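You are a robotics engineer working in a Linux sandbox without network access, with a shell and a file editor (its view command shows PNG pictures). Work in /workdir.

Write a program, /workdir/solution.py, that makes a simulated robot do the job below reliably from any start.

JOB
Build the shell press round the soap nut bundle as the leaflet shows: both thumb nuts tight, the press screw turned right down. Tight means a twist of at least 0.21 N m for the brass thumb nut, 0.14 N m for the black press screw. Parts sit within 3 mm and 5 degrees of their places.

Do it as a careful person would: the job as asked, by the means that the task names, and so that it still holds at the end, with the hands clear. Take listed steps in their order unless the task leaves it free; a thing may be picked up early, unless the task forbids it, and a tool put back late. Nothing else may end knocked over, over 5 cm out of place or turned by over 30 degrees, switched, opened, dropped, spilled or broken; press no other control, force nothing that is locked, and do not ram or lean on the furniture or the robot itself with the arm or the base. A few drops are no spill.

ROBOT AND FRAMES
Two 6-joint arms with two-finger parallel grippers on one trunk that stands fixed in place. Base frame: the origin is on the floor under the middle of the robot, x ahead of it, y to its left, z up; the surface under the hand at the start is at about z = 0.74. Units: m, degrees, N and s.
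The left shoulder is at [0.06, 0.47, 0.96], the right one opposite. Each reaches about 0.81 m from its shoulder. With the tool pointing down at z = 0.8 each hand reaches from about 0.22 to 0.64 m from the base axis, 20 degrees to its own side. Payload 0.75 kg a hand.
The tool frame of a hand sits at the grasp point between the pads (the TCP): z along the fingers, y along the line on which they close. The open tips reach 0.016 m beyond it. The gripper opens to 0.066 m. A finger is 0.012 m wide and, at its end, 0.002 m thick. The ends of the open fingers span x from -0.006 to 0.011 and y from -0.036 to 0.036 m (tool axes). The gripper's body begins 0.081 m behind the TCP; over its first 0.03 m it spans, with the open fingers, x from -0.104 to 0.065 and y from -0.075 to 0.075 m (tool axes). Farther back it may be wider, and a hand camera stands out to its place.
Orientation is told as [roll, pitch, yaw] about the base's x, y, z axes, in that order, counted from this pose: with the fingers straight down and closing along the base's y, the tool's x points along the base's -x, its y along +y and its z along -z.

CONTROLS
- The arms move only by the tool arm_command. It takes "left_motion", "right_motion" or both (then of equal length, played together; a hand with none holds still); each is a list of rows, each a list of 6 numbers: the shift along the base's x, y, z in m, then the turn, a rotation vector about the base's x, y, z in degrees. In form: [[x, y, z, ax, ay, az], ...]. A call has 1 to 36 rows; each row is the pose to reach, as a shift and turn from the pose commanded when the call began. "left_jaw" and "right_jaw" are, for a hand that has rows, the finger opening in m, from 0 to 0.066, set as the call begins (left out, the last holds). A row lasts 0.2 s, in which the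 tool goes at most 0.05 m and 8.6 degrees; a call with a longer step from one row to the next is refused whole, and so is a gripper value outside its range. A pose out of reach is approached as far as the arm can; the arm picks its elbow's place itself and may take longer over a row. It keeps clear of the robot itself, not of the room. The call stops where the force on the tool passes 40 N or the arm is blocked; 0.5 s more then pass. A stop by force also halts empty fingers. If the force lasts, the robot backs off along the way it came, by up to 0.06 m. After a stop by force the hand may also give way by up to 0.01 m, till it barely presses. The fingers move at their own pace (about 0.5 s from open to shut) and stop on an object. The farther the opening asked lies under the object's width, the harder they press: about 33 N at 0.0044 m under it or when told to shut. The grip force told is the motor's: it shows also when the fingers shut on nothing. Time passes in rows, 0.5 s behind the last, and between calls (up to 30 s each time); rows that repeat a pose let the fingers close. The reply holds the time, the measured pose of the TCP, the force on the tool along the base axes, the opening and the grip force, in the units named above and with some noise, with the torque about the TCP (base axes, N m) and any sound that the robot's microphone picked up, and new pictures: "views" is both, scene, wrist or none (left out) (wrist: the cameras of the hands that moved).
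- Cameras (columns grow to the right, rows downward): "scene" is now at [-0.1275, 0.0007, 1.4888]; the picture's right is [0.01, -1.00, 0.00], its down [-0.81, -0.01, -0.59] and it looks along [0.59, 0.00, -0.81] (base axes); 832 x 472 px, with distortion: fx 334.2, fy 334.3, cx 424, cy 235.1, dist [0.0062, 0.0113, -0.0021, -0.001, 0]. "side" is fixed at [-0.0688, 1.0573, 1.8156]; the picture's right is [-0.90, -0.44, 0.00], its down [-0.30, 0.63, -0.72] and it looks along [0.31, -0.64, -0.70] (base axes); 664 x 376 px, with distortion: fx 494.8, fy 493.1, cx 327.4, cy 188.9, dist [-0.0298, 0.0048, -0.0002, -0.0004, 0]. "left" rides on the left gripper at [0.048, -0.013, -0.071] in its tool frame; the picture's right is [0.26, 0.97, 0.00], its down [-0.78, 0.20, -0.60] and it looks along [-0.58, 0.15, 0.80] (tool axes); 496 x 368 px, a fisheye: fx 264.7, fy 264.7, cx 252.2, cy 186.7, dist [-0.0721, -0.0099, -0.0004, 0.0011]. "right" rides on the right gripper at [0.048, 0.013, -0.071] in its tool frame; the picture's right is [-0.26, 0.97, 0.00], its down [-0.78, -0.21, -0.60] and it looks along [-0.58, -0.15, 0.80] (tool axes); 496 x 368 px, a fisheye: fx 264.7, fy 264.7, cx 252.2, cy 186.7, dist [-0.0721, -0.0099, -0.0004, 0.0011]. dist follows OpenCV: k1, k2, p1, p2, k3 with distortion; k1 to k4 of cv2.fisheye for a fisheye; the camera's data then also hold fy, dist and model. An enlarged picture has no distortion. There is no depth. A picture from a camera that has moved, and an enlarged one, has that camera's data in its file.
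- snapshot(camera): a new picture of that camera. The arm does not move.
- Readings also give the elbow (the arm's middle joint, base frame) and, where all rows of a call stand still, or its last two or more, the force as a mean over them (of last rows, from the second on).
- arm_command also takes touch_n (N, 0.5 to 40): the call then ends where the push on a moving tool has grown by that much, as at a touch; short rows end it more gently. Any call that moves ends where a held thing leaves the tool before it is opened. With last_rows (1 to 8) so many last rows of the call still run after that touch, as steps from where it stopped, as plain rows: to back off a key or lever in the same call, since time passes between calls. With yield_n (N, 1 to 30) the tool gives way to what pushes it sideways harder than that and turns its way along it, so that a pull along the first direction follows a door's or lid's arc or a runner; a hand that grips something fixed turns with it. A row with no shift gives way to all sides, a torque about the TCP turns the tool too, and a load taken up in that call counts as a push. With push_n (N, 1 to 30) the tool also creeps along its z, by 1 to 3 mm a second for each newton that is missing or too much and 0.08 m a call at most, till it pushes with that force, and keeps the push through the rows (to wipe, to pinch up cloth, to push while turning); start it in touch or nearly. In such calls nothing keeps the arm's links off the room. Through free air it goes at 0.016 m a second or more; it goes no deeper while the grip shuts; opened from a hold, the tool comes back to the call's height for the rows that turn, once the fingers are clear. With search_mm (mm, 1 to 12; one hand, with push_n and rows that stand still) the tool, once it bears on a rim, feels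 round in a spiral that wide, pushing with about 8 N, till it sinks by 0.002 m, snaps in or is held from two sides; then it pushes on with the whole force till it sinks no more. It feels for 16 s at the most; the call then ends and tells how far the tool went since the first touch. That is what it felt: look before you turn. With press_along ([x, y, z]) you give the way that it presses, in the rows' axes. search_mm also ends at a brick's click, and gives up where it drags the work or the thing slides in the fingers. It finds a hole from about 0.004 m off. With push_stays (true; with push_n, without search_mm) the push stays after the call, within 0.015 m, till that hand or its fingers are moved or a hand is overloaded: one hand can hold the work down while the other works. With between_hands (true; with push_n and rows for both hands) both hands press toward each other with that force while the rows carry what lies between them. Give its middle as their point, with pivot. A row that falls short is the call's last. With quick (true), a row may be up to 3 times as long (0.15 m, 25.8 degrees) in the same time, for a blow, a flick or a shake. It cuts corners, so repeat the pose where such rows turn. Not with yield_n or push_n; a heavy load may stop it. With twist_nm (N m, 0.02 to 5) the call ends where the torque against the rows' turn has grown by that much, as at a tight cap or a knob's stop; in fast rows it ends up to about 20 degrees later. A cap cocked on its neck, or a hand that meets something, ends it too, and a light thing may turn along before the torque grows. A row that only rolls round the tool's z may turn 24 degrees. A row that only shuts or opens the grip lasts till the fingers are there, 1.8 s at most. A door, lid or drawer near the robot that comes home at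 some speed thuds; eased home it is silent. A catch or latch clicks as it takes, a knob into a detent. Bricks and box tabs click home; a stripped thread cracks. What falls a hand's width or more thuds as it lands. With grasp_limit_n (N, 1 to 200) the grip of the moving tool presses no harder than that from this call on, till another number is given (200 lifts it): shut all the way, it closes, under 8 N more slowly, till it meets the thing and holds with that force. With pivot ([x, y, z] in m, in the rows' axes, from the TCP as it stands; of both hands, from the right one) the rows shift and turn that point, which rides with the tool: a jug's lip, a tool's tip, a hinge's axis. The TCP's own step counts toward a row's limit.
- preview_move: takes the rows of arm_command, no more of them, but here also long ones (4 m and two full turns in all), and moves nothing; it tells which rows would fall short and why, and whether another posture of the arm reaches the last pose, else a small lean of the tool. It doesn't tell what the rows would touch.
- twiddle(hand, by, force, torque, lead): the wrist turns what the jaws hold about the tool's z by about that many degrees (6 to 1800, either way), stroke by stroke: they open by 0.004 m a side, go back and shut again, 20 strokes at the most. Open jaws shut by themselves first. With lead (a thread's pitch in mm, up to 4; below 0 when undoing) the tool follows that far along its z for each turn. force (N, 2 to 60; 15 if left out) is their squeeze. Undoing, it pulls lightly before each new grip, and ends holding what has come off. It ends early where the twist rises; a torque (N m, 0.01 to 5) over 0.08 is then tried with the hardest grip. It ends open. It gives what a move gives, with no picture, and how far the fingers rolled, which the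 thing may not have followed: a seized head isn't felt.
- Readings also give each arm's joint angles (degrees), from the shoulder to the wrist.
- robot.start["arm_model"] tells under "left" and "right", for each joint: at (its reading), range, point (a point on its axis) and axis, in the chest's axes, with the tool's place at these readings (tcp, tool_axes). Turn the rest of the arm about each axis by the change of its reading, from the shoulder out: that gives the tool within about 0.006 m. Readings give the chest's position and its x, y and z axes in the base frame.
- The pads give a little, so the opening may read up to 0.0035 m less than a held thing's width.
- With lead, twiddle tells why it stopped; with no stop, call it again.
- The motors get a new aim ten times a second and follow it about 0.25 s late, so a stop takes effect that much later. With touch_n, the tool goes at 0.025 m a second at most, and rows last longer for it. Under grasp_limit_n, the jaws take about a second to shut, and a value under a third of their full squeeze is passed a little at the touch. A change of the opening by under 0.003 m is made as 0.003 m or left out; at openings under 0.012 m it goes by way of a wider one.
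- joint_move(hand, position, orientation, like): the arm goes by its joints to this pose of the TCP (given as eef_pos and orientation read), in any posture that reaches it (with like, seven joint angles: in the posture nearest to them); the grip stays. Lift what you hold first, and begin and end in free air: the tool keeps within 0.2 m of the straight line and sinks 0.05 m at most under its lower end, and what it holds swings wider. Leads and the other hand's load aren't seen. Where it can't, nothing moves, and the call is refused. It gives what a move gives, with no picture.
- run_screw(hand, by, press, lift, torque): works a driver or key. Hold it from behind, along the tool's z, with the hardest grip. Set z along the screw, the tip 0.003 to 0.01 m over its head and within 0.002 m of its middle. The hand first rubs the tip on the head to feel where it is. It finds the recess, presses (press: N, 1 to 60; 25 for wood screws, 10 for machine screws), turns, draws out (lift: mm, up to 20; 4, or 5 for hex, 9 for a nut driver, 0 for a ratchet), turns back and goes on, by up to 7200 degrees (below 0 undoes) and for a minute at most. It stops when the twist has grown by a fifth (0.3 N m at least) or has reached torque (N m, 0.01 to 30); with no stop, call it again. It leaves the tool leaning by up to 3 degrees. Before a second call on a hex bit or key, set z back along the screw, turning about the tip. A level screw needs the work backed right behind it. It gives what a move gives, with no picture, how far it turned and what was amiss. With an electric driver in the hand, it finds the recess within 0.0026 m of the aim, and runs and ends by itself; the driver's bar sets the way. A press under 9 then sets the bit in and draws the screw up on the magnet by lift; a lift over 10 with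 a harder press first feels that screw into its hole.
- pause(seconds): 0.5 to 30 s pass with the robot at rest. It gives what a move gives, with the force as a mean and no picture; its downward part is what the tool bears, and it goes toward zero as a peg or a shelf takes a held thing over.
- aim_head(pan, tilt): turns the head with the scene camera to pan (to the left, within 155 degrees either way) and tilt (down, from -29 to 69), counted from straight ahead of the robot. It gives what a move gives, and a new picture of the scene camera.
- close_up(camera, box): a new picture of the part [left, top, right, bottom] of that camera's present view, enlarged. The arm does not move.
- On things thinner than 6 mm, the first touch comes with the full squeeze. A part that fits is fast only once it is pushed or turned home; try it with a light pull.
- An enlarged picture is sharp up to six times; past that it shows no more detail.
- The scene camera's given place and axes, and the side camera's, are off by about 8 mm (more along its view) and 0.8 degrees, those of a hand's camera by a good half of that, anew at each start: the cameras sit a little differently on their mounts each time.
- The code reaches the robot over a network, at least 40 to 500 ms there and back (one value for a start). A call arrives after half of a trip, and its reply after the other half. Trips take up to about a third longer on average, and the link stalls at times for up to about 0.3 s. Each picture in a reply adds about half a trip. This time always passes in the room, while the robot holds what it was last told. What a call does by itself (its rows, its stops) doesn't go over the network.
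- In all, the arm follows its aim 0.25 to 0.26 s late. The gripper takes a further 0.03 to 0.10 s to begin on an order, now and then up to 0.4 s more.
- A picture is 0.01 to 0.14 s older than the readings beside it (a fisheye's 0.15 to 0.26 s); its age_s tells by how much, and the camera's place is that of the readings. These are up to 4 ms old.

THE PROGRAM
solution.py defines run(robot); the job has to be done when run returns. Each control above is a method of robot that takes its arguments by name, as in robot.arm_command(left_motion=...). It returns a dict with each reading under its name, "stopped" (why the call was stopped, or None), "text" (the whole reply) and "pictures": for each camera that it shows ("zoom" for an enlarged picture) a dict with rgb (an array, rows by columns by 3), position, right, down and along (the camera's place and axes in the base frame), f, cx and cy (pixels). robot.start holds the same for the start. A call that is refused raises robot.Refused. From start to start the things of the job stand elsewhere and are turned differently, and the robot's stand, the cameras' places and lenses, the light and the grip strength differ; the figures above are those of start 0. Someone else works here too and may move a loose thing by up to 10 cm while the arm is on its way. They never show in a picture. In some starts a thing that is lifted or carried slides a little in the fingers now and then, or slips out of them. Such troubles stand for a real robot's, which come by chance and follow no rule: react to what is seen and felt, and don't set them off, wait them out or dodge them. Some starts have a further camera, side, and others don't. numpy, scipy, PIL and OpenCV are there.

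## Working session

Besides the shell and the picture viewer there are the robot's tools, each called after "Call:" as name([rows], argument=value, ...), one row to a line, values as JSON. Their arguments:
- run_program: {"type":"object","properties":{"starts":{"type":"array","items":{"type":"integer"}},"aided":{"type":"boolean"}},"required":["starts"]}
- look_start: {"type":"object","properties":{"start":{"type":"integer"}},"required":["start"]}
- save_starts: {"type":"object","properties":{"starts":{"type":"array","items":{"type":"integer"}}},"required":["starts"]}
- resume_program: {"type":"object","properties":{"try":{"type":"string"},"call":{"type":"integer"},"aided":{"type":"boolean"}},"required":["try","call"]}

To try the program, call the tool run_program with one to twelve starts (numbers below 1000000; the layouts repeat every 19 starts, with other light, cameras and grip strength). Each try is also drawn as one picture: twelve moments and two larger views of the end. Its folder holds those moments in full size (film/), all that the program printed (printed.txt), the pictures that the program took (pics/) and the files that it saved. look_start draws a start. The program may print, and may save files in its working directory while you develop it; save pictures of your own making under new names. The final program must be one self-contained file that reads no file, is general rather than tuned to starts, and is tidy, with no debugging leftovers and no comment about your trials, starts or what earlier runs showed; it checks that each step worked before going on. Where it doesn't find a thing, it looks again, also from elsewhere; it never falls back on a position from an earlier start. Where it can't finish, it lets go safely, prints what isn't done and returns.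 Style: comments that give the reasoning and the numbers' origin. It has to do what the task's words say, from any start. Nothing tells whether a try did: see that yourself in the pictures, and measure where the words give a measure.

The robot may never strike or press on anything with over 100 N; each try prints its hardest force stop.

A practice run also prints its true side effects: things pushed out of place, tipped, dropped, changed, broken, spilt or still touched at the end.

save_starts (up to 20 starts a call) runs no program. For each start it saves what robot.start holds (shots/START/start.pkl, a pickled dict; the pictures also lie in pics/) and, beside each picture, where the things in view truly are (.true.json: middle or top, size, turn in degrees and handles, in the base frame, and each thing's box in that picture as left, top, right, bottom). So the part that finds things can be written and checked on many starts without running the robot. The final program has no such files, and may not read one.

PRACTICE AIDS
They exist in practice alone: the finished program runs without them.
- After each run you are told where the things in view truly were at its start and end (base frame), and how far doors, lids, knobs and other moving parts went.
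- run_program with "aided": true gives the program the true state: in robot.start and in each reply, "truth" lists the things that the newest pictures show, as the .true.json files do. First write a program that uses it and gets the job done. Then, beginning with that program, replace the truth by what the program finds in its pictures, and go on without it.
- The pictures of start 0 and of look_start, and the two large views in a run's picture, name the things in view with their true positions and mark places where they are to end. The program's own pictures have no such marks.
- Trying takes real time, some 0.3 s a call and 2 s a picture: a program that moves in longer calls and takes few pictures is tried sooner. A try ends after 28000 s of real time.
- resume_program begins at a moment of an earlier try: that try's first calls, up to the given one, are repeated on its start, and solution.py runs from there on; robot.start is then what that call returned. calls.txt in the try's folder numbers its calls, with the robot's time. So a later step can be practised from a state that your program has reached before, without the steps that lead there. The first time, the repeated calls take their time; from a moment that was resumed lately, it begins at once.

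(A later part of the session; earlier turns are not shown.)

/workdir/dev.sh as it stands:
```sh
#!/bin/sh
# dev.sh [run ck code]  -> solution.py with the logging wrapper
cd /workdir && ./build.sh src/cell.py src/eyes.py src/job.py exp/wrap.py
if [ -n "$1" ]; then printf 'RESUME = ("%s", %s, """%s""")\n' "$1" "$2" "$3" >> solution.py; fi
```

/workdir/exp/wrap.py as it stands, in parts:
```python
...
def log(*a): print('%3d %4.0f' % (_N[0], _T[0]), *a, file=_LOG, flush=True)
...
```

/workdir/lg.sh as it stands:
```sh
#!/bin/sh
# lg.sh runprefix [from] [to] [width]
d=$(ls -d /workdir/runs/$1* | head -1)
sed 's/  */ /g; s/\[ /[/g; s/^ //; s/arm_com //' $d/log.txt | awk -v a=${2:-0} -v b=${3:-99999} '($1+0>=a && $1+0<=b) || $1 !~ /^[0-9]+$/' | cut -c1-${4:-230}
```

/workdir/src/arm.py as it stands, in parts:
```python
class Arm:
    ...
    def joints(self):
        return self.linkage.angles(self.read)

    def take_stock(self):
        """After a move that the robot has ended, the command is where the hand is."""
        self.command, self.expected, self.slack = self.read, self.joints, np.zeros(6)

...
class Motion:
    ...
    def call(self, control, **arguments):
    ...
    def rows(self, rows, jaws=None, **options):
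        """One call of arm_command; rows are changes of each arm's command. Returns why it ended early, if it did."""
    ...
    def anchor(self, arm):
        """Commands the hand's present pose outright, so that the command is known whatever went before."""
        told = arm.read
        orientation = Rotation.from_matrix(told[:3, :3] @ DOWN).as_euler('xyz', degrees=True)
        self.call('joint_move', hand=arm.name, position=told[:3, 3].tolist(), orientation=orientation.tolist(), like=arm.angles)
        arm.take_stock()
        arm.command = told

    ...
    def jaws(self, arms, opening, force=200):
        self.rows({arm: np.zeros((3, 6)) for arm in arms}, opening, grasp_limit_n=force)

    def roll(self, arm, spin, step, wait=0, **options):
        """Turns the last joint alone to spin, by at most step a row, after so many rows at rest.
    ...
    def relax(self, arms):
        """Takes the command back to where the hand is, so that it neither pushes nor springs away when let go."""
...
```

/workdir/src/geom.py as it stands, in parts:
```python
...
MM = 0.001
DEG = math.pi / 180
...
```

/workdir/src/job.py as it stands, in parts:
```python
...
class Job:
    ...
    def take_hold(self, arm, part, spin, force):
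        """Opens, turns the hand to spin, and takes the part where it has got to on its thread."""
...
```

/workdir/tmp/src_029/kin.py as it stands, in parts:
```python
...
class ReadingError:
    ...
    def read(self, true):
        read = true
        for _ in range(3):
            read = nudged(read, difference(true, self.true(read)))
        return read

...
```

```bash
cd /workdir && ls runs | tail -22 | head -12; for r in 026 028 029; do echo "## $r"; ./lg.sh $r 0 9999 200 | sed 's/d\[[^]]*\]//g' | grep -E 'tw-?[0-9]|TRUE.* y' | grep -E 'tw|nut|screw' | sed -E 's/LOOK . +sup [0-9./]+ \| //; s/sup [0-9./]+ +\[[^]]*\] t[0-9.]+ //' | cut -c1-120 | tail -42; done
```

```text
018_start0
019_start0
020_start0
021_start0
022_start0
023_start0
024_start0
025_start0
026_start0
027_start0
028_start0
029_start0
## 026
269 681 r [287.2 36.3 901.4] o26.9 F[-3 -8 6] w[0 90 10] tw0.44 g33 lag2.7 nut[-0.7 1.1 -3.3] 
274 688 r [278.6 36.4 901.2] o23.0 F[-6 -12 10] w[1 91 52] tw0.06 g33 lag0.6 nut[-0.6 10.1 -3.5] 
279 694 r [270.1 48.2 901.3] o0.0 F[2 1 1] w[1 90 126] tw-0.00 g26 lag7.0 nut[12.2 18.6 -3.4] stopped in row 4 (right ha
284 703 r [276.5 40.7 907.3] o37.5 F[-1 -6 12] w[0 96 -98] tw-0.18 g0 lag-1.7 nut[3.2 11.3 2.6] 
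286 707 r [277.4 40.6 906.5] o37.5 F[-5 -4 11] w[0 93 -100] tw-0.08 g0 lag0.3 nut[3.7 10.4 1.8] 
## 028
266 537 r [289. 37.4 908.6] o26.6 F[-4 -7 -5] w[1 91 160] tw0.02 g33 lag0.5 
270 543 nut seat[0.7 1. 5.2] t0.4 TRUE[290 48 895] y-4 t0
273 550 r [285.1 36.3 909.6] o27.2 F[-4 -9 0] w[0 91 -159] tw0.02 g16 lag-0.1 
274 557 r [286.4 36.4 908.5] o27.2 F[4 6 7] w[0 91 160] tw0.05 g15 lag0.5 
275 558 r [286.3 36.4 908.5] o27.2 F[5 8 3] w[0 91 160] tw0.08 g16 lag0.5 
278 563 nut seat[0.8 0.8 4.4] t0.9 TRUE[290 48 894] y35 t0
281 570 r [284.8 36.6 906.9] o27.4 F[-4 -9 0] w[0 91 -160] tw0.01 g13 lag0.1 
282 577 r [286.2 37.2 905.7] o27.2 F[3 6 3] w[0 90 159] tw0.02 g16 lag0.7 
286 582 nut seat[0.8 0.7 3.5] t0.9 TRUE[290 48 893] y79 t0
287 587 r [285.3 37.8 907. ] o27.2 F[3 7 5] w[0 90 -160] tw0.01 g13 lag0.0 
288 595 r [286.2 38.3 907.5] o27.2 F[1 0 0] w[0 90 160] tw0.02 g13 lag0.5 
292 600 nut seat[0.8 0.7 2.5] t0.9 TRUE[290 48 892] y121 t0
293 604 r [285.4 38.3 907.3] o27.2 F[2 3 1] w[0 91 -160] tw-0.00 g16 lag-0.1 
294 611 r [286. 38.3 906.9] o27.2 F[1 2 0] w[0 91 159] tw0.01 g16 lag0.7 
298 617 nut seat[0.8 0.7 1.2] t0.9 TRUE[290 48 891] y163 t0
300 622 r [284.7 37.9 904.9] o26.9 F[2 3 0] w[0 91 -160] tw-0.00 g12 lag-0.1 
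301 630 r [285.7 38.1 904.2] o26.9 F[2 4 3] w[0 91 160] tw0.06 g16 lag0.4 
305 636 nut seat[0.8 0.6 0.4] t1.1 TRUE[290 48 889] y-155 t0
309 646 r [285.5 38.7 902.2] o27.4 F[3 7 2] w[0 90 -160] tw-0.02 g13 lag0.1 
310 652 r [285.9 39.2 902.5] o27.4 F[-2 -2 0] w[0 90 159] tw0.03 g12 lag1.0 
314 658 nut seat[0.8 0.6 -0.7] t0.9 TRUE[290 48 888] y-114 t0
315 662 r [285.7 39.3 904.1] o27.2 F[1 1 -1] w[0 90 -160] tw-0.01 g13 lag0.2 
316 665 r [285.5 39.6 903.8] o27.2 F[0 0 2] w[0 90 -62] tw-0.05 g12 lag-138.3 stopped in row 11 (right hand): the torque
320 670 nut seat[0.7 0.7 -1.4] t1.1 TRUE[290 48 888] y159 t0
325 685 r [284.9 39.2 903. ] o26.6 F[0 2 0] w[0 89 -141] tw-0.05 g33 lag4.3 stopped in row 16 (right hand): the torque g
330 691 nut seat[0.5 1.1 -2.4] t1.2 TRUE[289 48 888] y145 t0
## 029
389 831 nut seat[0.4 1.5 2.3] t1.0 TRUE[289 -84 891] y173 t0
391 837 r [283.2 -93.3 906.6] o27.2 F[3 5 1] w[1 70 -159] tw0.02 g16 lag-0.2 
392 845 r [283.6 -92.6 908.3] o27.2 F[3 5 2] w[2 71 159] tw-0.00 g16 lag0.7 
396 852 nut seat[0.4 1.4 1.2] t1.1 TRUE[289 -84 889] y-140 t0
399 860 r [283. -93.3 904.4] o27.2 F[-2 1 3] w[0 70 -159] tw0.02 g13 lag-0.3 
400 868 r [283.7 -93.9 903.2] o27.4 F[0 2 7] w[2 71 159] tw0.04 g12 lag1.1 
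404 874 nut seat[0.1 1.4 0.2] t1.0 TRUE[289 -84 888] y-96 t0
408 884 r [284.3 -93.1 902.9] o27.4 F[1 0 4] w[1 70 -159] tw0.04 g13 lag0.0 
409 887 r [285.2 -93.7 902.4] o27.2 F[1 0 2] w[-1 72 -45] tw-0.08 g12 lag-155.0 stopped in row 12 (right hand): the torq
413 891 nut seat[0.3 1.4 -0.2] t1.1 TRUE[289 -84 888] y166 t0
416 903 r [283.6 -92.9 900.6] o26.9 F[-2 -3 0] w[2 72 -150] tw-0.01 g33 lag19.0 stopped in row 12 (right hand): the torq
421 908 nut seat[0.5 1.6 -0.7] t1.1 TRUE[289 -85 888] y153 t0
425 917 screw y27.1 TRUE[590 -230 773] y-92 t0
428 921 screw y27.5 TRUE[590 -230 773] y-92 t0
439 943 screw sup 0.86/143  TRUE[290 -17 922] y-120 t1
445 953 screw sup 0.88/143  TRUE[291 -19 912] y-119 t1
450 967 r [283.9 -28.2 932.3] o44.8 F[0 1 7] w[1 78 158] tw0.04 g34 lag1.6 
454 974 screw y20.2 seat[0.6 0.4 11.1] t0.9 TRUE[289 -19 900] y81 t0
456 980 r [283.5 -27.9 934. ] o44.8 F[-1 -2 2] w[1 79 -160] tw0.01 g13 lag0.2 
457 989 r [284.5 -28.5 931.7] o44.8 F[-3 -4 0] w[2 80 159] tw0.07 g12 lag1.3 
461 996 screw y3.1 seat[0.6 0.3 9.6] t1.2 TRUE[289 -19 898] y124 t0
463 1002 r [283.8 -27.6 930.7] o45.1 F[-1 -1 2] w[1 80 -159] tw-0.01 g13 lag0.1 
464 1009 r [284.6 -27.7 928.9] o45.1 F[0 2 6] w[2 81 159] tw0.05 g12 lag1.0 
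468 1015 screw y-16.4 seat[0.4 0.2 8.2] t1.2 TRUE[289 -19 897] y164 t0
471 1023 r [284.9 -26.7 928.8] o45.1 F[1 2 0] w[0 81 -159] tw0.04 g16 lag-0.1 
472 1029 r [284.8 -26.3 928.3] o45.1 F[4 6 0] w[2 82 159] tw0.05 g16 lag0.9 
476 1035 screw y-34.5 seat[0.4 0. 6.9] t1.2 TRUE[289 -19 895] y-154 t0
479 1043 r [284.1 -27.8 927.8] o44.8 F[0 1 0] w[1 81 -160] tw-0.01 g12 lag0.0 
480 1049 r [284.9 -27.3 927.4] o44.8 F[0 2 0] w[1 82 159] tw0.06 g13 lag0.6 
484 1055 screw y-51.1 seat[0.3 0.1 5.2] t1.2 TRUE[289 -19 894] y-110 t0
486 1061 r [284.9 -27.3 927.9] o45.1 F[4 8 -1] w[1 81 -159] tw-0.03 g13 lag0.1 
487 1068 r [284.7 -26.2 927.9] o45.1 F[3 7 0] w[2 82 159] tw0.03 g12 lag0.6 
491 1074 screw y-70.0 seat[0.7 0.3 3.8] t1.2 TRUE[289 -19 892] y-69 t0
493 1080 r [284.4 -27.8 925.9] o45.1 F[4 6 0] w[1 81 -159] tw0.01 g14 lag-0.1 
494 1088 r [285. -27.3 926.3] o45.1 F[1 4 0] w[1 81 159] tw0.02 g13 lag0.7 
498 1094 screw y-87.2 seat[0.3 -0.3 2.5] t1.5 TRUE[290 -19 891] y-27 t0
501 1102 r [284.4 -27.8 924.5] o44.8 F[-2 -2 -2] w[0 80 -159] tw-0.05 g12 lag-0.1 
502 1105 r [283.9 -27.3 924.7] o44.8 F[0 1 0] w[-1 83 -53] tw-0.18 g13 lag-146.7 stopped in row 11 (right hand): the tor
503 1106 r [283.9 -27.3 924.7] o44.8 F[0 1 -1] w[-1 83 -53] tw-0.21 g13 lag0.1 
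506 1109 screw y-71.3 seat[0.3 0.3 1.9] t1.1 TRUE[290 -19 890] y-130 t0
509 1117 r [284.7 -28.3 922.9] o44.5 F[-1 -1 0] w[2 83 -158] tw-0.05 g33 lag27.7 stopped in row 6 (right hand): the torq
514 1123 screw y-76.8 seat[0.6 0.1 1.8] t1.5 TRUE[290 -19 890] y-136 t0
```

```bash
cd /workdir && cat > exp/twist1.py <<'E'
p=[p for p in c.parts if p.name=='nut'][0]
arm=left
def yaw():
    r=M.call('snapshot',camera=arm.name)
    ts=[t for t in r['truth'] if 'brass' in t['name']]
    t=min(ts,key=lambda t:np.linalg.norm(np.array(t['centre'])-p.middle)); return t['yaw']
def tw(n=4):
    v=[]
    for k in range(n):
        r=M.robot.pause(seconds=0.5); v.append(-np.dot(r[arm.name+'_wrist_torque'],arm.read[:3,2]))
    return np.round(v,2).tolist(), r[arm.name+'_joint angles'][6], r[arm.name+'_grip_force'], r[arm.name+'_eef_pos']
J.take_hold(arm,p,min(arm.expected[5],100*DEG),200)
log('X0',yaw(),*tw())
for k in range(12):
    M.rows({arm:np.outer([1,2],np.r_[0,0,0,arm.command[:3,2]]*DEG)}); arm.expected[5]+=2*DEG
    a=tw(); log('X',2*k+2,yaw(),*a)
M.relax([arm]); log('Xrel',yaw(),*tw())
for tq in (0.21,0.26,0.3):
    M.jaws([arm],p.width+16*MM); M.anchor(arm)
    J.take_hold(arm,p,0,15)
    r=M.call('twiddle',hand=arm.name,by=60,force=20,torque=tq,lead=1.25); arm.take_stock()
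    log('XT',tq,yaw())
E
./dev.sh 030_start23 531 "exec(open('/workdir/exp/twist1.py').read(),dict(globals()))"; sed -n 528,533p runs/030_start23/calls.txt
```

```text
2159 solution.py
528 942.5 s close_up
529 944.8 s arm_command
530 954.8 s arm_command
531 955.9 s arm_command
532 957.3 s arm_command
533 957.4 s snapshot
```

Call:
resume_program(try="030_start23", call=531, aided=true)

```text
start 23: the program ran to its end; ended at 1108 s after 125 calls; force stops 0; side effects: none; picture: runs/031_start23/film.png
truly, at the start (base frame, m): red press frame middle [0.516, -0.091, 0.823], turned -91.0 degrees; drip cup middle [0.622, -0.085, 0.77], turned -77.0 degrees; black sieve plate middle [0.575, 0.148, 0.756], turned -91.0 degrees; press basket middle [0.497, 0.047, 0.772], turned -58.0 degrees; brown soap nut bundle middle [0.485, 0.15, 0.763], turned -91.0 degrees; wooden ram middle [0.649, 0.197, 0.763], turned 159.0 degrees; red press bridge middle [0.394, -0.305, 0.76], turned -2.0 degrees; brass thumb nut middle [0.506, -0.215, 0.755], turned 63.0 degrees; brass thumb nut middle [0.516, -0.348, 0.755], turned 88.0 degrees; black press screw middle [0.596, -0.242, 0.773], turned -29.0 degrees; teal parts board middle [0.501, -0.091, 0.755], turned -91.0 degrees
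truly, at the end (base frame, m): red press frame middle [0.267, -0.03, 0.815], turned -92.0 degrees; drip cup middle [0.268, -0.03, 0.778], turned 72.0 degrees; black sieve plate middle [0.267, -0.03, 0.802], turned -122.0 degrees; press basket middle [0.267, -0.03, 0.828], turned -70.0 degrees; brown soap nut bundle middle [0.266, -0.028, 0.819], turned -112.0 degrees; wooden ram middle [0.267, -0.03, 0.849], turned 121.0 degrees; red press bridge middle [0.266, -0.031, 0.876], turned 88.0 degrees; brass thumb nut middle [0.269, 0.036, 0.888], turned 89.0 degrees; brass thumb nut middle [0.515, -0.348, 0.755], turned 88.0 degrees; black press screw middle [0.596, -0.242, 0.773], turned -29.0 degrees; teal parts board middle [0.501, -0.09, 0.755], turned -91.0 degrees
fitted 6 real 447 s
```

```bash
cd /workdir && grep -E ' X|TEXT|twiddle|SETB' runs/031_start23/log.txt | cut -c1-420
```

```text
538  964 X0 96.0 [0.02, 0.02, 0.01, -0.0] -98.9 24.0 [0.2691, 0.0335, 0.898]
540  969 X 2 96.0 [0.13, 0.1, 0.09, 0.08] -100.0 23.2 [0.2692, 0.0336, 0.8979]
542  975 X 4 96.0 [0.14, 0.15, 0.11, 0.12] -101.7 23.7 [0.2694, 0.0337, 0.8979]
544  981 X 6 95.0 [0.16, 0.16, 0.1, 0.07] -104.0 23.8 [0.2695, 0.0338, 0.8978]
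546  986 X 8 95.0 [0.19, 0.17, 0.15, 0.13] -105.5 24.0 [0.2697, 0.0338, 0.8978]
548  992 X 10 94.0 [0.13, 0.12, 0.09, 0.1] -108.1 23.6 [0.2697, 0.0342, 0.8979]
550  998 X 12 93.0 [0.17, 0.16, 0.16, 0.13] -109.8 23.4 [0.2697, 0.0342, 0.8977]
552 1004 X 14 93.0 [0.21, 0.15, 0.14, 0.12] -111.8 23.8 [0.27, 0.0343, 0.8978]
554 1010 X 16 93.0 [0.18, 0.08, 0.11, 0.12] -113.9 24.2 [0.2707, 0.0341, 0.8978]
556 1016 X 18 92.0 [0.16, 0.11, 0.16, 0.14] -115.9 23.5 [0.2711, 0.0341, 0.8978]
558 1021 X 20 92.0 [0.16, 0.15, 0.16, 0.14] -118.1 23.2 [0.2712, 0.0343, 0.8978]
560 1027 X 22 92.0 [0.18, 0.12, 0.13, 0.16] -120.2 24.2 [0.2716, 0.0342, 0.8979]
562 1033 X 24 91.0 [0.22, 0.17, 0.17, 0.15] -121.9 24.3 [0.2716, 0.0339, 0.8979]
564 1039 Xrel 91.0 [-0.03, -0.05, -0.06, -0.03] -121.8 23.9 [0.2716, 0.0339, 0.8978]
575 1065    twiddle  l [262.9  24.6 899. ] o42.0 F[-1  2  0] w[ -2  73 -60] 
575 1065      TEXT {'hand': 'left', 'by': 60, 'force': 20, 'torque': 0.21, 'lead': 1.25} fingers rolled: 60.0 / strokes: 1
576 1065 XT 0.21 91.0
587 1086    twiddle  l [265.3  26.7 899.6] o41.8 F[0 0 0] w[ -3  73 -60] 
587 1086      TEXT {'hand': 'left', 'by': 60, 'force': 20, 'torque': 0.26, 'lead': 1.25} fingers rolled: 60.0 / strokes: 1
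588 1086 XT 0.26 89.0
599 1108    twiddle  l [261.5  22.5 902.2] o42.0 F[0 0 1] w[ -2  72 -60] 
599 1108      TEXT {'hand': 'left', 'by': 60, 'force': 20, 'torque': 0.3, 'lead': 1.25} fingers rolled: 60.0 / strokes: 1
600 1108 XT 0.3 89.0
```

```bash
cd /workdir && ./lg.sh 026 0 280 260 | head -40; ./lg.sh 025 0 9999 230 | grep -E 'TRUE|tw' | tail -12; ./lg.sh 028 316 331 200
```

```text
266 676 pause 
267 678 joint_m r [288.3 37.4 901.9] o26.6 F[0 -2 8] w[0 90 -7] nut[0.7 -0.2 -2.8] 
268 678 first [{'name': 'brass thumb nut', 'centre': [0.29, 0.047, 0.888], 'size': [0.028, 0.028, 0.014], 'yaw': 127.0, 'tilt': 0, 'foot_top_z': [0.881, 0.895]}]
269 681 r [287.2 36.3 901.4] o26.9 F[-3 -8 6] w[0 90 10] tw0.44 g33 lag2.7 nut[-0.7 1.1 -3.3] 
270 682 pause 
271 684 pause 
272 685 pause 
272 685 tw [np.float64(0.34), np.float64(0.3), np.float64(0.25)]
273 685 20 slow [([0.29, 0.047, 0.888], 124.0)]
274 688 r [278.6 36.4 901.2] o23.0 F[-6 -12 10] w[1 91 52] tw0.06 g33 lag0.6 nut[-0.6 10.1 -3.5] 
275 689 pause 
276 690 pause 
277 692 pause 
277 692 tw [np.float64(0.04), np.float64(0.02), np.float64(0.05)]
278 692 40 mid [([0.29, 0.048, 0.888], 120.0)]
279 694 r [270.1 48.2 901.3] o0.0 F[2 1 1] w[1 90 126] tw-0.00 g26 lag7.0 nut[12.2 18.6 -3.4] stopped in row 4 (right hand): the held thing left the tool; the commanded pose is now the measured one
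279 694 TEXT {'twist_nm': 2} stopped in row 4 (right hand): the held thing left the tool; the commanded pose is now the measured one
280 696 pause 
File "solution.py", line 1955, in run
exec(RESUME[2], {**globals(), 'J': J, 'c': J.cell, 'left': J.arms[0], 'right': J.arms[1], 'M': J.motion})
~~~~^^^^^^^^^^^^^^^^^^^^^^^^^^^^^^^^^^^^^^^^^^^^^^^^^^^^^^^^^^^^^^^^^^^^^^^^^^^^^^^^^^^^^^^^^^^^^^^^^^^^^
File "<string>", line 16, in <module>
File "<string>", line 11, in regrip
File "solution.py", line 1190, in jaws
self.send({arm: [arm.read] for arm in arms}, jaws=opening, hold=3, **options)
~~~~~~~~~^^^^^^^^^^^^^^^^^^^^^^^^^^^^^^^^^^^^^^^^^^^^^^^^^^^^^^^^^^^^^^^^^^^^
File "solution.py", line 1160, in send
raise Setback('a move ended early: %s' % trouble)
<run_path>.Setback: a move ended early: stopped in row 1 (right hand): the force on the tool passed its limit at 45 N (the readings are from after the stop); the commanded pose is now the measured one

307 647 r [285.3 36. 904.8] o26.9 F[-2 -2 0] w[0 91 36] tw0.09 g10 lag1.9 nut[-0.9 3.1 0.1] 
308 649 r [285.3 36.3 904.7] o26.9 F[0 0 2] w[0 91 38] tw0.11 g10 lag2.4 nut[-0.6 3. -0. ] 
309 651 r [284.9 36.3 904.6] o26.9 F[-4 -7 -1] w[0 91 41] tw0.14 g10 lag2.5 nut[-0.6 3.4 -0.1] 
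315 661 r [288.5 37.4 901.7] o26.9 F[4 8 0] w[1 91 -21] tw-0.00 g32 lag0.5 nut[0.6 -0.2 -3. ] 
316 663 r [288.5 37.4 901.7] o26.9 F[3 6 0] w[1 91 -21] tw0.25 g33 lag2.1 nut[0.6 -0.2 -3. ] 
317 664 r [288.4 37.4 901.7] o26.9 F[2 4 0] w[1 91 -19] tw0.21 g33 lag2.4 nut[0.6 -0.1 -3. ] 
318 666 r [288.4 37.4 901.8] o26.9 F[3 5 0] w[1 91 -17] tw0.28 g33 lag2.4 nut[0.6 -0.1 -2.9] 
319 668 r [288.5 37.7 901.7] o26.9 F[4 11 2] w[1 90 -15] tw0.26 g32 lag2.3 nut[1. -0.3 -3. ] 
320 669 r [288.4 37.6 901.7] o26.9 F[0 1 0] w[0 90 -13] tw0.25 g33 lag2.1 nut[0.9 -0.2 -3. ] 
321 671 r [288.4 37.8 901.7] o26.9 F[4 8 0] w[0 90 -11] tw0.34 g33 lag2.5 nut[1.1 -0.3 -3. ] 
322 673 r [288.4 37.7 901.7] o26.6 F[-1 0 0] w[0 90 -9] tw0.26 g33 lag2.3 nut[1. -0.3 -3. ] 
323 674 r [288.3 37.5 901.8] o26.6 F[1 3 0] w[0 90 -8] tw0.27 g34 lag2.9 nut[0.8 -0.2 -2.9] 
316 665 r [285.5 39.6 903.8] o27.2 F[0 0 2] w[0 90 -62] tw-0.05 g12 lag-138.3 stopped in row 11 (right hand): the torque grew by the amount asked; the co
317 667 r [285.7 39.7 904.7] o27.2 F[4 10 -1] w[0 90 -62] 
318 670 r [285.6 43.1 923.6] o43.1 F[-4 -8 -1] w[2 94 -160] 
320 670 LOOK r d[-0.9 1.3 0.2 -0.1 -0. -0.1] sup 0.81/455 | nut sup 0.96/93 d[0. -0.3 -0.7 -0.2 -0.2 0. ] [285.4 40.5 880.5] t1.1 seat[0.7 0.7 -1.4] t1.1 TRUE[290 48 888] y159 t0
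321 673 r [285.2 42.2 915.9] o43.1 F[0 1 2] w[2 93 -161] 
322 675 r [286.7 40. 905.2] o43.1 F[5 11 0] w[1 92 -161] 
323 677 r [285.8 38.6 902.8] o43.1 F[5 10 0] w[1 90 -160] 
323 677 settled [-0.1 0.7 -1.3] rot [0.2 0.3 0.1]
324 678 r [285. 39. 902.9] o26.6 F[4 6 0] w[1 90 -160] 
325 685 r [284.9 39.2 903. ] o26.6 F[0 2 0] w[0 89 -141] tw-0.05 g33 lag4.3 stopped in row 16 (right hand): the torque grew by the amount asked; the co
326 687 r [284.7 39.1 902.9] o26.6 F[3 9 2] w[0 87 -140] 
327 689 r [284.7 38.8 901. ] o43.4 F[5 9 1] w[0 87 -141] 
328 691 r [284.7 38.9 934.1] o43.4 F[1 1 -2] w[-1 90 -141] 
328 691 == check_seated right nut
330 691 LOOK r d[-1.3 0.9 -0.7 0. -0.3 -0.1] sup 0.81/516 | nut sup 0.95/93 d[-0.3 -0.2 -1. -0.2 0. -0.1] [285.1 40.3 879.5] t1.2 seat[0.5 1.1 -2.4] t1.2 TRUE[289 48 888] y145 t0
330 691 !! SETBACK in check_seated : the nut does not sit right
330 691 Traceback (most recent call last):
File "solution.py", line 1988, in run
exec(RESUME[2], {**globals(), 'J': J, 'c': J.cell, 'left': J.arms[0], 'right': J.arms[1], 'M': J.motion})
~~~~^^^^^^^^^^^^^^^^^^^^^^^^^^^^^^^^^^^^^^^^^^^^^^^^^^^^^^^^^^^^^^^^^^^^^^^^^^^^^^^^^^^^^^^^^^^^^^^^^^^^^
File "<string>", line 2, in <module>
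File "solution.py", line 1894, in g
try: r = f(self, *a, **k)
~^^^^^^^^^^^^^^^
File "solution.py", line 1804, in check_seated
raise Setback('the %s does not sit right' % part.name)
<run_path>.Setback: the nut does not sit right
```

```bash
cd /workdir && for r in 021 022 023 024 025; do echo "## $r"; ./lg.sh $r 255 9999 200 | grep -vE '^(File|exec|~|raise|self|try|Trace)' | grep -E "TRUE|yaw|tw|\(\[" | cut -c1-170 | tail -22; done; ls exp; sed -n 1,30p exp/nut*.py 2>/dev/null | head -60
```

```text
## 021
266 607 twiddle r [288.6 36.3 900.6] o63.3 F[-1 -1 0] w[1 91 175] nut[0.3 -0.1 -4.1] 
## 022
## 023
266 0 before [{'name': 'brass thumb nut', 'centre': [0.29, 0.047, 0.895], 'yaw': 152.0, 'tilt': 0, 'foot_top_z': [0.888, 0.902]}]
268 538 relaxed [{'name': 'brass thumb nut', 'centre': [0.29, 0.048, 0.895], 'yaw': 152.0, 'tilt': 0, 'foot_top_z': [0.888, 0.903]}]
269 546 twiddle r [288.4 37.3 910.5] o42.0 F[-2 -5 -1] w[0 92 93] nut[1.1 0.2 5.8] 
270 546 90 [{'name': 'brass thumb nut', 'centre': [0.29, 0.047, 0.895], 'yaw': 63.0, 'tilt': 0, 'foot_top_z': [0.888, 0.902]}]
271 578 twiddle r [288.3 37.2 909.1] o27.4 F[3 5 0] w[1 91 152] nut[1.3 0.1 4.4] the arm has no room for the strokes
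272 578 360 [{'name': 'brass thumb nut', 'centre': [0.29, 0.047, 0.895], 'yaw': -13.0, 'tilt': 0, 'foot_top_z': [0.888, 0.902]}]
273 639 twiddle r [288.5 38. 915.6] o42.3 F[-2 -6 -2] w[1 92 175] nut[2.3 -0.3 10.9] 
274 639 720 [{'name': 'brass thumb nut', 'centre': [0.29, 0.047, 0.895], 'yaw': -118.0, 'tilt': 0, 'foot_top_z': [0.888, 0.902]}]
## 024
272 550 r [288.6 37.9 917.5] o27.4 F[-3 -7 -1] w[1 100 -160] tw0.03 g10 lag0.3 nut[1.1 -0. 12.8] 
273 552 r [284.9 42.4 918.6] o0.0 F[3 5 2] w[2 98 -108] tw-0.01 g14 lag-51.7 nut[5.9 3.6 13.9] stopped in row 3 (right hand): the held thing left the tool; the commanded 
273 552 TEXT {'twist_nm': 0.1} stopped in row 3 (right hand): the held thing left the tool; the commanded pose is now the measured one
274 552 1 [([0.29, 0.047, 0.895], -24.0, [0.888, 0.902])]
275 554 r [284.8 42.1 918.5] o0.0 F[2 6 4] w[2 97 -107] tw-0.01 g14 lag-1.6 nut[5.6 3.7 13.8] 
276 556 r [284.8 42.3 922.5] o0.0 F[-3 -7 0] w[2 98 -105] tw0.00 g14 lag-1.6 nut[5.8 3.7 17.8] 
277 558 r [284.9 42.3 922.5] o0.0 F[-3 -6 -1] w[2 98 -103] tw0.00 g14 lag-1.4 nut[5.8 3.6 17.8] 
278 560 r [285.2 42.8 921.9] o0.0 F[-2 -5 0] w[2 98 -101] tw0.01 g13 lag-1.6 nut[6.3 3.3 17.2] 
279 561 r [285.2 42.8 921.8] o0.0 F[-3 -6 -1] w[2 98 -99] tw0.03 g13 lag-1.6 nut[6.3 3.3 17.1] 
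280 561 slip [([0.29, 0.047, 0.895], -24.0, [0.888, 0.902])]
284 568 r [284.9 42.4 922.9] o0.0 F[2 4 0] w[3 99 -159] tw0.03 g26 lag0.2 nut[6.4 4.2 18.2] 
285 570 r [284.9 42.5 925.5] o0.0 F[-2 -6 0] w[3 100 -157] tw0.00 g26 lag-1.7 nut[6.5 4.2 20.8] 
286 571 r [285. 42.6 925.5] o0.0 F[-4 -8 -1] w[3 100 -155] tw0.04 g26 lag-1.5 nut[6.6 4.1 20.8] 
287 573 r [285. 42.7 926. ] o0.0 F[-3 -7 -1] w[3 100 -153] tw0.03 g26 lag-1.6 nut[6.7 4.1 21.3] 
288 575 r [285.1 42.8 926. ] o0.0 F[-2 -3 0] w[3 100 -151] tw0.03 g26 lag-1.5 nut[6.8 3.9 21.3] 
289 576 r [285.1 42.9 925.5] o0.0 F[1 1 2] w[3 99 -149] tw0.01 g26 lag-1.6 nut[6.9 3.9 20.8] 
290 578 r [284.8 41.6 919.1] o0.0 F[-2 -5 -1] w[3 99 -147] tw-0.04 g26 lag-1.5 nut[5.4 4.2 14.5] 
291 580 r [285.3 42.3 922.9] o0.0 F[-3 -6 0] w[3 99 -145] tw-0.00 g26 lag-1.3 nut[6.2 3.7 18.2] 
292 582 r [285.5 42.6 925.1] o0.0 F[-1 -2 0] w[3 99 -143] tw-0.04 g25 lag-1.5 nut[6.6 3.4 20.4] 
293 583 r [285.7 43.1 924.8] o0.0 F[1 2 2] w[3 99 -141] tw0.05 g26 lag-1.8 nut[7.1 3.2 20.1] 
294 585 r [285.3 42.7 920.5] o0.0 F[3 6 2] w[3 99 -139] tw0.06 g26 lag-1.5 nut[6.6 3.6 15.8] 
295 585 end [([0.29, 0.047, 0.895], -24.0, [0.888, 0.902])]
## 025
297 621 r [288. 37.2 906.5] o26.9 F[-1 -3 0] w[0 91 -160] tw-0.00 g10 lag-0.2 nut[1.2 -0.2 1.8] 
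298 626 r [288. 37. 905.8] o26.9 F[1 5 0] w[0 91 160] tw0.02 g9 lag0.5 nut[1. -0. 1.1] 
299 626 6 [([0.29, 0.047, 0.888], -94.0, [0.881, 0.895])]
303 638 r [287.9 36.9 904.8] o27.4 F[0 2 0] w[0 90 -160] tw0.05 g10 lag0.0 nut[1. -0. 0.1] 
304 642 r [285.1 35.8 904.9] o27.2 F[-1 -2 4] w[0 91 32] tw-0.18 g9 lag128.3 nut[-1.1 3.3 0.2] stopped in row 9 (right hand): the torque grew by the amount asked; the com
304 642 TEXT {'twist_nm': 0.1} stopped in row 9 (right hand): the torque grew by the amount asked; the commanded pose is now the measured one
305 642 7 [([0.29, 0.047, 0.888], 132.0, [0.881, 0.895])]
306 644 r [285.3 35.9 904.8] o26.9 F[-1 -3 0] w[0 91 33] tw0.04 g10 lag1.8 nut[-1. 3.1 0.1] 
307 647 r [285.3 36. 904.8] o26.9 F[-2 -2 0] w[0 91 36] tw0.09 g10 lag1.9 nut[-0.9 3.1 0.1] 
308 649 r [285.3 36.3 904.7] o26.9 F[0 0 2] w[0 91 38] tw0.11 g10 lag2.4 nut[-0.6 3. -0. ] 
309 651 r [284.9 36.3 904.6] o26.9 F[-4 -7 -1] w[0 91 41] tw0.14 g10 lag2.5 nut[-0.6 3.4 -0.1] 
310 651 slip [([0.29, 0.047, 0.888], 132.0, [0.881, 0.895])]
315 661 r [288.5 37.4 901.7] o26.9 F[4 8 0] w[1 91 -21] tw-0.00 g32 lag0.5 nut[0.6 -0.2 -3. ] 
316 663 r [288.5 37.4 901.7] o26.9 F[3 6 0] w[1 91 -21] tw0.25 g33 lag2.1 nut[0.6 -0.2 -3. ] 
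317 664 r [288.4 37.4 901.7] o26.9 F[2 4 0] w[1 91 -19] tw0.21 g33 lag2.4 nut[0.6 -0.1 -3. ] 
318 666 r [288.4 37.4 901.8] o26.9 F[3 5 0] w[1 91 -17] tw0.28 g33 lag2.4 nut[0.6 -0.1 -2.9] 
319 668 r [288.5 37.7 901.7] o26.9 F[4 11 2] w[1 90 -15] tw0.26 g32 lag2.3 nut[1. -0.3 -3. ] 
320 669 r [288.4 37.6 901.7] o26.9 F[0 1 0] w[0 90 -13] tw0.25 g33 lag2.1 nut[0.9 -0.2 -3. ] 
321 671 r [288.4 37.8 901.7] o26.9 F[4 8 0] w[0 90 -11] tw0.34 g33 lag2.5 nut[1.1 -0.3 -3. ] 
322 673 r [288.4 37.7 901.7] o26.6 F[-1 0 0] w[0 90 -9] tw0.26 g33 lag2.3 nut[1. -0.3 -3. ] 
323 674 r [288.3 37.5 901.8] o26.6 F[1 3 0] w[0 90 -8] tw0.27 g34 lag2.9 nut[0.8 -0.2 -2.9] 
324 674 end [([0.29, 0.047, 0.888], 127.0, [0.881, 0.895])]
ba.py
base.py
e1.py
e15.py
e2.py
e3.py
e4.py
e5.py
e6.py
e7.py
e8.py
shapes0.py
twist1.py
wrap.py
```

```bash
cd /workdir && ls runs/028_start0/ck* runs/029_start0/ck*; grep -n 'RESUME' runs/028_start0/*.py 2>/dev/null | tail -2; ls runs/028_start0; sed -n '314,320p' runs/028_start0/calls.txt; ./lg.sh 025 0 280 150 | head -24
```

```text
runs/028_start0/ck_265.pkl
runs/028_start0/ck_328.pkl
runs/029_start0/ck_328.pkl
runs/029_start0/ck_330.pkl
runs/029_start0/ck_341.pkl
runs/029_start0/ck_354.pkl
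runs/029_start0/ck_419.pkl
runs/029_start0/ck_421.pkl
runs/029_start0/ck_435.pkl
runs/029_start0/ck_449.pkl
runs/029_start0/ck_512.pkl
1988:            exec(RESUME[2], {**globals(), 'J': J, 'c': J.cell, 'left': J.arms[0], 'right': J.arms[1], 'M': J.motion})
1994:RESUME = ("027_start0", 265, """
calls.txt
ck_265.pkl
ck_328.pkl
film
film.png
log.txt
looks
pics
printed.txt
solution.py
start.pkl
314 658.8 s close_up
315 662.1 s arm_command
316 665.3 s arm_command
317 666.8 s arm_command
318 669.7 s arm_command
319 670.0 s snapshot
320 670.8 s close_up
266 538 r [288.6 37.6 910.4] o26.6 F[4 8 5] w[0 92 3] nut[0.8 -0.3 5.7] 
267 539 joint_m r [288.4 37. 910.5] o26.6 F[0 -1 9] w[0 92 3] nut[0.2 -0.1 5.8] 
268 541 r [288.2 37.5 909.9] o26.6 F[-2 -2 7] w[0 92 160] tw0.04 g34 lag0.3 nut[1.6 0. 5.2] 
269 541 0 [([0.29, 0.047, 0.895], -4.0, [0.888, 0.902])]
270 547 r [287.7 35.8 900.3] o40.6 F[1 3 1] w[0 92 -160] nut[-0.5 0.4 -4.4] 
271 548 r [288.2 35.4 899.8] o40.6 F[2 2 -1] w[0 92 -160] nut[-1. -0.2 -4.9] 
272 550 r [288.8 35. 899.9] o40.6 F[5 11 0] w[0 91 -160] nut[-1.3 -0.9 -4.8] 
273 552 r [289.1 36. 905.1] o40.6 F[3 8 -1] w[0 92 -160] nut[-0.2 -1.2 0.4] 
274 554 r [288.9 37.8 908.5] o40.6 F[4 10 1] w[0 92 -159] nut[1.8 -1.1 3.8] 
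274 554 settled [0.9 -0.2 2. ] rot [-0.2 -0. -0.1]
275 557 r [287.9 37.3 906.4] o27.4 F[1 1 -1] w[0 91 -159] tw0.01 g10 lag-0.2 nut[1.3 -0.1 1.7] 
276 560 r [288.3 37.5 909.9] o27.4 F[5 9 2] w[0 91 160] tw0.04 g10 lag0.3 nut[1.7 -0.2 5.2] 
277 560 1 [([0.29, 0.047, 0.894], 47.0, [0.887, 0.901])]
278 566 r [287.1 37.3 909.4] o40.3 F[4 10 1] w[0 91 -159] nut[1.4 0.6 4.7] 
279 568 r [287. 36.3 909.8] o27.2 F[1 2 0] w[0 91 -160] tw-0.02 g10 lag-0.1 nut[0.3 0.7 5.1] 
280 572 r [288. 36.1 912. ] o27.4 F[-1 -3 -1] w[0 91 159] tw0.02 g10 lag0.7 nut[0.2 0. 7.3] 
```

```bash
cd /workdir && rm -rf tmp/lock; mkdir -p tmp/lock && cat > exp/twist2.py <<'E'
for V in range(20):
    try: os.mkdir('/workdir/tmp/lock/%d'%V); break
    except FileExistsError: pass
log('X variant',V)
p=[p for p in c.parts if p.name=='nut'][0]
arm=left
def yaw():
    r=M.call('snapshot',camera=arm.name)
    ts=[t for t in r['truth'] if 'brass' in t['name']]
    t=min(ts,key=lambda t:np.linalg.norm(np.array(t['centre'])-p.middle)); return t['yaw']
def go(by,step,tq,force=200):
    J.take_hold(arm,p,0,force); a=arm.hand.position; s0=arm.joints[5]
    st=M.roll(arm,arm.expected[5]+by*DEG,step*DEG,twist_nm=tq)
    turned=(arm.joints[5]-s0)/DEG; w=(arm.hand.position-a)/MM
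    M.relax([arm])
    log('X by',by,'step',step,'tq',tq,'f',force,'stop',st,'turned %.1f'%turned,'walk',w,'yaw',yaw())
if V==0:
    for tq in (.1,.14,.18,.22,.26): go(18,.5,tq)
elif V==1:
    for k in range(5): go(48,24,1)
elif V==2:
    for k in range(5): go(30,6,.3)
elif V==3:
    p.grip=4*MM
    for k in range(4): go(30,1.5,.3)
elif V==4:
    for k in range(5): go(144,24,1,10)
for tq in (.12,.18,.24): go(-18,.5,tq)
E
./dev.sh 030_start23 531 "exec(open('/workdir/exp/twist2.py').read(),dict(globals()))"
```

```text
2159 solution.py
```

Call:
resume_program(try="030_start23", call=531, aided=true)

```text
start 23: the program ran to its end; ended at 1055 s after 58 calls; force stops 0; side effects: press nut1 is still touched; picture: runs/032_start23/film.png
truly, at the start (base frame, m): red press frame middle [0.516, -0.091, 0.823], turned -91.0 degrees; drip cup middle [0.622, -0.085, 0.77], turned -77.0 degrees; black sieve plate middle [0.575, 0.148, 0.756], turned -91.0 degrees; press basket middle [0.497, 0.047, 0.772], turned -58.0 degrees; brown soap nut bundle middle [0.485, 0.15, 0.763], turned -91.0 degrees; wooden ram middle [0.649, 0.197, 0.763], turned 159.0 degrees; red press bridge middle [0.394, -0.305, 0.76], turned -2.0 degrees; brass thumb nut middle [0.506, -0.215, 0.755], turned 63.0 degrees; brass thumb nut middle [0.516, -0.348, 0.755], turned 88.0 degrees; black press screw middle [0.596, -0.242, 0.773], turned -29.0 degrees; teal parts board middle [0.501, -0.091, 0.755], turned -91.0 degrees
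truly, at the end (base frame, m): red press frame middle [0.267, -0.03, 0.815], turned -92.0 degrees; drip cup middle [0.268, -0.03, 0.778], turned 72.0 degrees; black sieve plate middle [0.267, -0.03, 0.802], turned -122.0 degrees; press basket middle [0.267, -0.03, 0.828], turned -70.0 degrees; wooden ram middle [0.267, -0.03, 0.849], turned 121.0 degrees; red press bridge middle [0.266, -0.031, 0.876], turned 88.0 degrees; brass thumb nut middle [0.269, 0.036, 0.888], turned 108.0 degrees; brass thumb nut middle [0.515, -0.348, 0.755], turned 88.0 degrees; black press screw middle [0.596, -0.242, 0.773], turned -29.0 degrees; teal parts board middle [0.501, -0.09, 0.755], turned -91.0 degrees
fitted 6 real 279 s
```

Call:
resume_program(try="030_start23", call=531, aided=true)

```text
start 23: the program ran to its end; ended at 1037 s after 61 calls; force stops 0; side effects: press nut1 is still touched; picture: runs/033_start23/film.png
truly, at the start (base frame, m): red press frame middle [0.516, -0.091, 0.823], turned -91.0 degrees; drip cup middle [0.622, -0.085, 0.77], turned -77.0 degrees; black sieve plate middle [0.575, 0.148, 0.756], turned -91.0 degrees; press basket middle [0.497, 0.047, 0.772], turned -58.0 degrees; brown soap nut bundle middle [0.485, 0.15, 0.763], turned -91.0 degrees; wooden ram middle [0.649, 0.197, 0.763], turned 159.0 degrees; red press bridge middle [0.394, -0.305, 0.76], turned -2.0 degrees; brass thumb nut middle [0.506, -0.215, 0.755], turned 63.0 degrees; brass thumb nut middle [0.516, -0.348, 0.755], turned 88.0 degrees; black press screw middle [0.596, -0.242, 0.773], turned -29.0 degrees; teal parts board middle [0.501, -0.091, 0.755], turned -91.0 degrees
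truly, at the end (base frame, m): red press frame middle [0.267, -0.03, 0.815], turned -92.0 degrees; drip cup middle [0.267, -0.03, 0.778], turned 72.0 degrees; black sieve plate middle [0.267, -0.03, 0.802], turned -122.0 degrees; press basket middle [0.267, -0.03, 0.828], turned -70.0 degrees; wooden ram middle [0.267, -0.03, 0.849], turned 121.0 degrees; red press bridge middle [0.266, -0.031, 0.876], turned 88.0 degrees; brass thumb nut middle [0.269, 0.036, 0.888], turned 93.0 degrees; brass thumb nut middle [0.515, -0.348, 0.755], turned 88.0 degrees; black press screw middle [0.596, -0.242, 0.773], turned -29.0 degrees; teal parts board middle [0.501, -0.09, 0.755], turned -91.0 degrees
fitted 6 real 218 s
```

Call:
resume_program(try="030_start23", call=531, aided=true)

```text
start 23: the program ran to its end; ended at 1045 s after 62 calls; force stops 0; side effects: press nut1 is still touched; picture: runs/034_start23/film.png
truly, at the start (base frame, m): red press frame middle [0.516, -0.091, 0.823], turned -91.0 degrees; drip cup middle [0.622, -0.085, 0.77], turned -77.0 degrees; black sieve plate middle [0.575, 0.148, 0.756], turned -91.0 degrees; press basket middle [0.497, 0.047, 0.772], turned -58.0 degrees; brown soap nut bundle middle [0.485, 0.15, 0.763], turned -91.0 degrees; wooden ram middle [0.649, 0.197, 0.763], turned 159.0 degrees; red press bridge middle [0.394, -0.305, 0.76], turned -2.0 degrees; brass thumb nut middle [0.506, -0.215, 0.755], turned 63.0 degrees; brass thumb nut middle [0.516, -0.348, 0.755], turned 88.0 degrees; black press screw middle [0.596, -0.242, 0.773], turned -29.0 degrees; teal parts board middle [0.501, -0.091, 0.755], turned -91.0 degrees
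truly, at the end (base frame, m): red press frame middle [0.267, -0.03, 0.815], turned -92.0 degrees; drip cup middle [0.268, -0.03, 0.778], turned 72.0 degrees; black sieve plate middle [0.267, -0.03, 0.802], turned -122.0 degrees; press basket middle [0.267, -0.03, 0.828], turned -70.0 degrees; wooden ram middle [0.267, -0.03, 0.849], turned 121.0 degrees; red press bridge middle [0.266, -0.031, 0.876], turned 88.0 degrees; brass thumb nut middle [0.269, 0.036, 0.888], turned 104.0 degrees; brass thumb nut middle [0.515, -0.348, 0.755], turned 88.0 degrees; black press screw middle [0.596, -0.242, 0.773], turned -29.0 degrees; teal parts board middle [0.501, -0.09, 0.755], turned -91.0 degrees
fitted 6 real 239 s
```

Call:
resume_program(try="030_start23", call=531, aided=true)

```text
start 23: the program ran to its end; ended at 967 s after 7 calls; force stops 0; side effects: press bridge is still touched; picture: runs/035_start23/film.png
truly, at the start (base frame, m): red press frame middle [0.516, -0.091, 0.823], turned -91.0 degrees; drip cup middle [0.622, -0.085, 0.77], turned -77.0 degrees; black sieve plate middle [0.575, 0.148, 0.756], turned -91.0 degrees; press basket middle [0.497, 0.047, 0.772], turned -58.0 degrees; brown soap nut bundle middle [0.485, 0.15, 0.763], turned -91.0 degrees; wooden ram middle [0.649, 0.197, 0.763], turned 159.0 degrees; red press bridge middle [0.394, -0.305, 0.76], turned -2.0 degrees; brass thumb nut middle [0.506, -0.215, 0.755], turned 63.0 degrees; brass thumb nut middle [0.516, -0.348, 0.755], turned 88.0 degrees; black press screw middle [0.596, -0.242, 0.773], turned -29.0 degrees; teal parts board middle [0.501, -0.091, 0.755], turned -91.0 degrees
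truly, at the end (base frame, m): red press frame middle [0.267, -0.03, 0.815], turned -92.0 degrees; drip cup middle [0.268, -0.03, 0.778], turned 72.0 degrees; black sieve plate middle [0.267, -0.03, 0.802], turned -122.0 degrees; press basket middle [0.267, -0.03, 0.828], turned -70.0 degrees; wooden ram middle [0.267, -0.03, 0.849], turned 121.0 degrees; red press bridge middle [0.266, -0.031, 0.876], turned 88.0 degrees; brass thumb nut middle [0.269, 0.036, 0.888], turned 96.0 degrees; brass thumb nut middle [0.515, -0.348, 0.755], turned 88.0 degrees; black press screw middle [0.596, -0.242, 0.773], turned -29.0 degrees; teal parts board middle [0.501, -0.09, 0.755], turned -91.0 degrees
EXC <run_path>.Setback: the hand has missed the nut
fitted 6 real 19 s
```

Call:
resume_program(try="030_start23", call=531, aided=true)

```text
start 23: the program ran to its end; ended at 987 s after 22 calls; force stops 0; side effects: press bridge is still touched; press nut1 is still touched; picture: runs/036_start23/film.png
truly, at the start (base frame, m): red press frame middle [0.516, -0.091, 0.823], turned -91.0 degrees; drip cup middle [0.622, -0.085, 0.77], turned -77.0 degrees; black sieve plate middle [0.575, 0.148, 0.756], turned -91.0 degrees; press basket middle [0.497, 0.047, 0.772], turned -58.0 degrees; brown soap nut bundle middle [0.485, 0.15, 0.763], turned -91.0 degrees; wooden ram middle [0.649, 0.197, 0.763], turned 159.0 degrees; red press bridge middle [0.394, -0.305, 0.76], turned -2.0 degrees; brass thumb nut middle [0.506, -0.215, 0.755], turned 63.0 degrees; brass thumb nut middle [0.516, -0.348, 0.755], turned 88.0 degrees; black press screw middle [0.596, -0.242, 0.773], turned -29.0 degrees; teal parts board middle [0.501, -0.091, 0.755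], turned -91.0 degrees
truly, at the end (base frame, m): red press frame middle [0.269, -0.038, 0.815], turned -93.0 degrees; drip cup middle [0.27, -0.038, 0.778], turned 70.0 degrees; black sieve plate middle [0.27, -0.038, 0.802], turned -123.0 degrees; press basket middle [0.269, -0.038, 0.828], turned -71.0 degrees; wooden ram middle [0.27, -0.038, 0.849], turned 120.0 degrees; red press bridge middle [0.269, -0.039, 0.876], turned 87.0 degrees; brass thumb nut middle [0.273, 0.028, 0.888], turned 91.0 degrees; brass thumb nut middle [0.515, -0.348, 0.755], turned 88.0 degrees; black press screw middle [0.596, -0.242, 0.773], turned -29.0 degrees; teal parts board middle [0.501, -0.09, 0.755], turned -91.0 degrees
EXC <run_path>.Setback: the nut is not where it was
fitted 6 real 80 s
```

```bash
cd /workdir; for d in runs/03[2-6]*; do grep -E ' X|SETB|Error|heard' $d/log.txt | cut -c1-200; done
```

```text
531    0 X variant 0
540  967 X by 18 step 0.5 tq 0.1 f 200 stop True turned 0.1 walk [-0.  0. -0.] yaw 96.0
547  975 X by 18 step 0.5 tq 0.14 f 200 stop True turned 1.3 walk [-0.  -0.1  0. ] yaw 95.0
554  985 X by 18 step 0.5 tq 0.18 f 200 stop True turned 2.7 walk [-0.1  0.   0. ] yaw 93.0
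561 1000 X by 18 step 0.5 tq 0.22 f 200 stop False turned 16.6 walk [-0.3 -0.3  0. ] yaw 91.0
568 1016 X by 18 step 0.5 tq 0.26 f 200 stop False turned 16.6 walk [-0.4 -0.2  0.1] yaw 90.0
575 1023 X by -18 step 0.5 tq 0.12 f 200 stop True turned -0.4 walk [ 0. -0. -0.] yaw 91.0
582 1040 X by -18 step 0.5 tq 0.18 f 200 stop False turned -16.9 walk [ 0.4  0.1 -0.1] yaw 95.0
589 1055 X by -18 step 0.5 tq 0.24 f 200 stop False turned -17.7 walk [0.3 0.4 0.2] yaw 108.0
531    0 X variant 1
540  967 X by 48 step 24 tq 1 f 200 stop False turned 46.6 walk [-1.   0.6 -1.3] yaw 89.0
547  974 X by 48 step 24 tq 1 f 200 stop False turned 46.5 walk [-1.4 -1.3 -1.4] yaw 89.0
555  982 X by 48 step 24 tq 1 f 200 stop False turned 46.5 walk [-1.3 -0.3  0.2] yaw 89.0
562  989 X by 48 step 24 tq 1 f 200 stop False turned 46.4 walk [-1.7 -2.2 -0.6] yaw 89.0
570  998 X by 48 step 24 tq 1 f 200 stop False turned 46.5 walk [-1.4 -2.2 -1. ] yaw 89.0
578 1007 X by -18 step 0.5 tq 0.12 f 200 stop True turned 0.0 walk [-0. -0. -0.] yaw 89.0
585 1018 X by -18 step 0.5 tq 0.18 f 200 stop True turned -5.5 walk [ 0. -0. -0.] yaw 90.0
592 1037 X by -18 step 0.5 tq 0.24 f 200 stop False turned -17.0 walk [ 0.   0.3 -0.1] yaw 93.0
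531    0 X variant 2
540  968 X by 30 step 6 tq 0.3 f 200 stop False turned 28.8 walk [-0.9 -0.4 -1.7] yaw 91.0
547  976 X by 30 step 6 tq 0.3 f 200 stop False turned 28.7 walk [-1.1 -1.6 -0.8] yaw 91.0
556  987 X by 30 step 6 tq 0.3 f 200 stop False turned 28.7 walk [-0.1 -0.6 -0.9] yaw 91.0
563  995 X by 30 step 6 tq 0.3 f 200 stop False turned 27.9 walk [-0.9 -1.7 -0.2] yaw 91.0
571 1005 X by 30 step 6 tq 0.3 f 200 stop False turned 28.6 walk [-1.2 -1.9  0.3] yaw 90.0
579 1014 X by -18 step 0.5 tq 0.12 f 200 stop True turned -0.7 walk [ 0.   0.1 -0. ] yaw 90.0
586 1028 X by -18 step 0.5 tq 0.18 f 200 stop True turned -10.9 walk [-0.1  0.4 -0.1] yaw 91.0
593 1045 X by -18 step 0.5 tq 0.24 f 200 stop False turned -17.7 walk [ 0.2 -0.1 -0. ] yaw 104.0
531    0 X variant 3
531    0 X variant 4
541  970 X by 144 step 24 tq 1 f 10 stop False turned 144.3 walk [-0.3  2.3 -1.9] yaw 93.0
550  983 X by 144 step 24 tq 1 f 10 stop False turned 144.3 walk [-0.7  3.4 -4.1] yaw 92.0
553  986 !! SETBACK in look : the nut is not where it was
```

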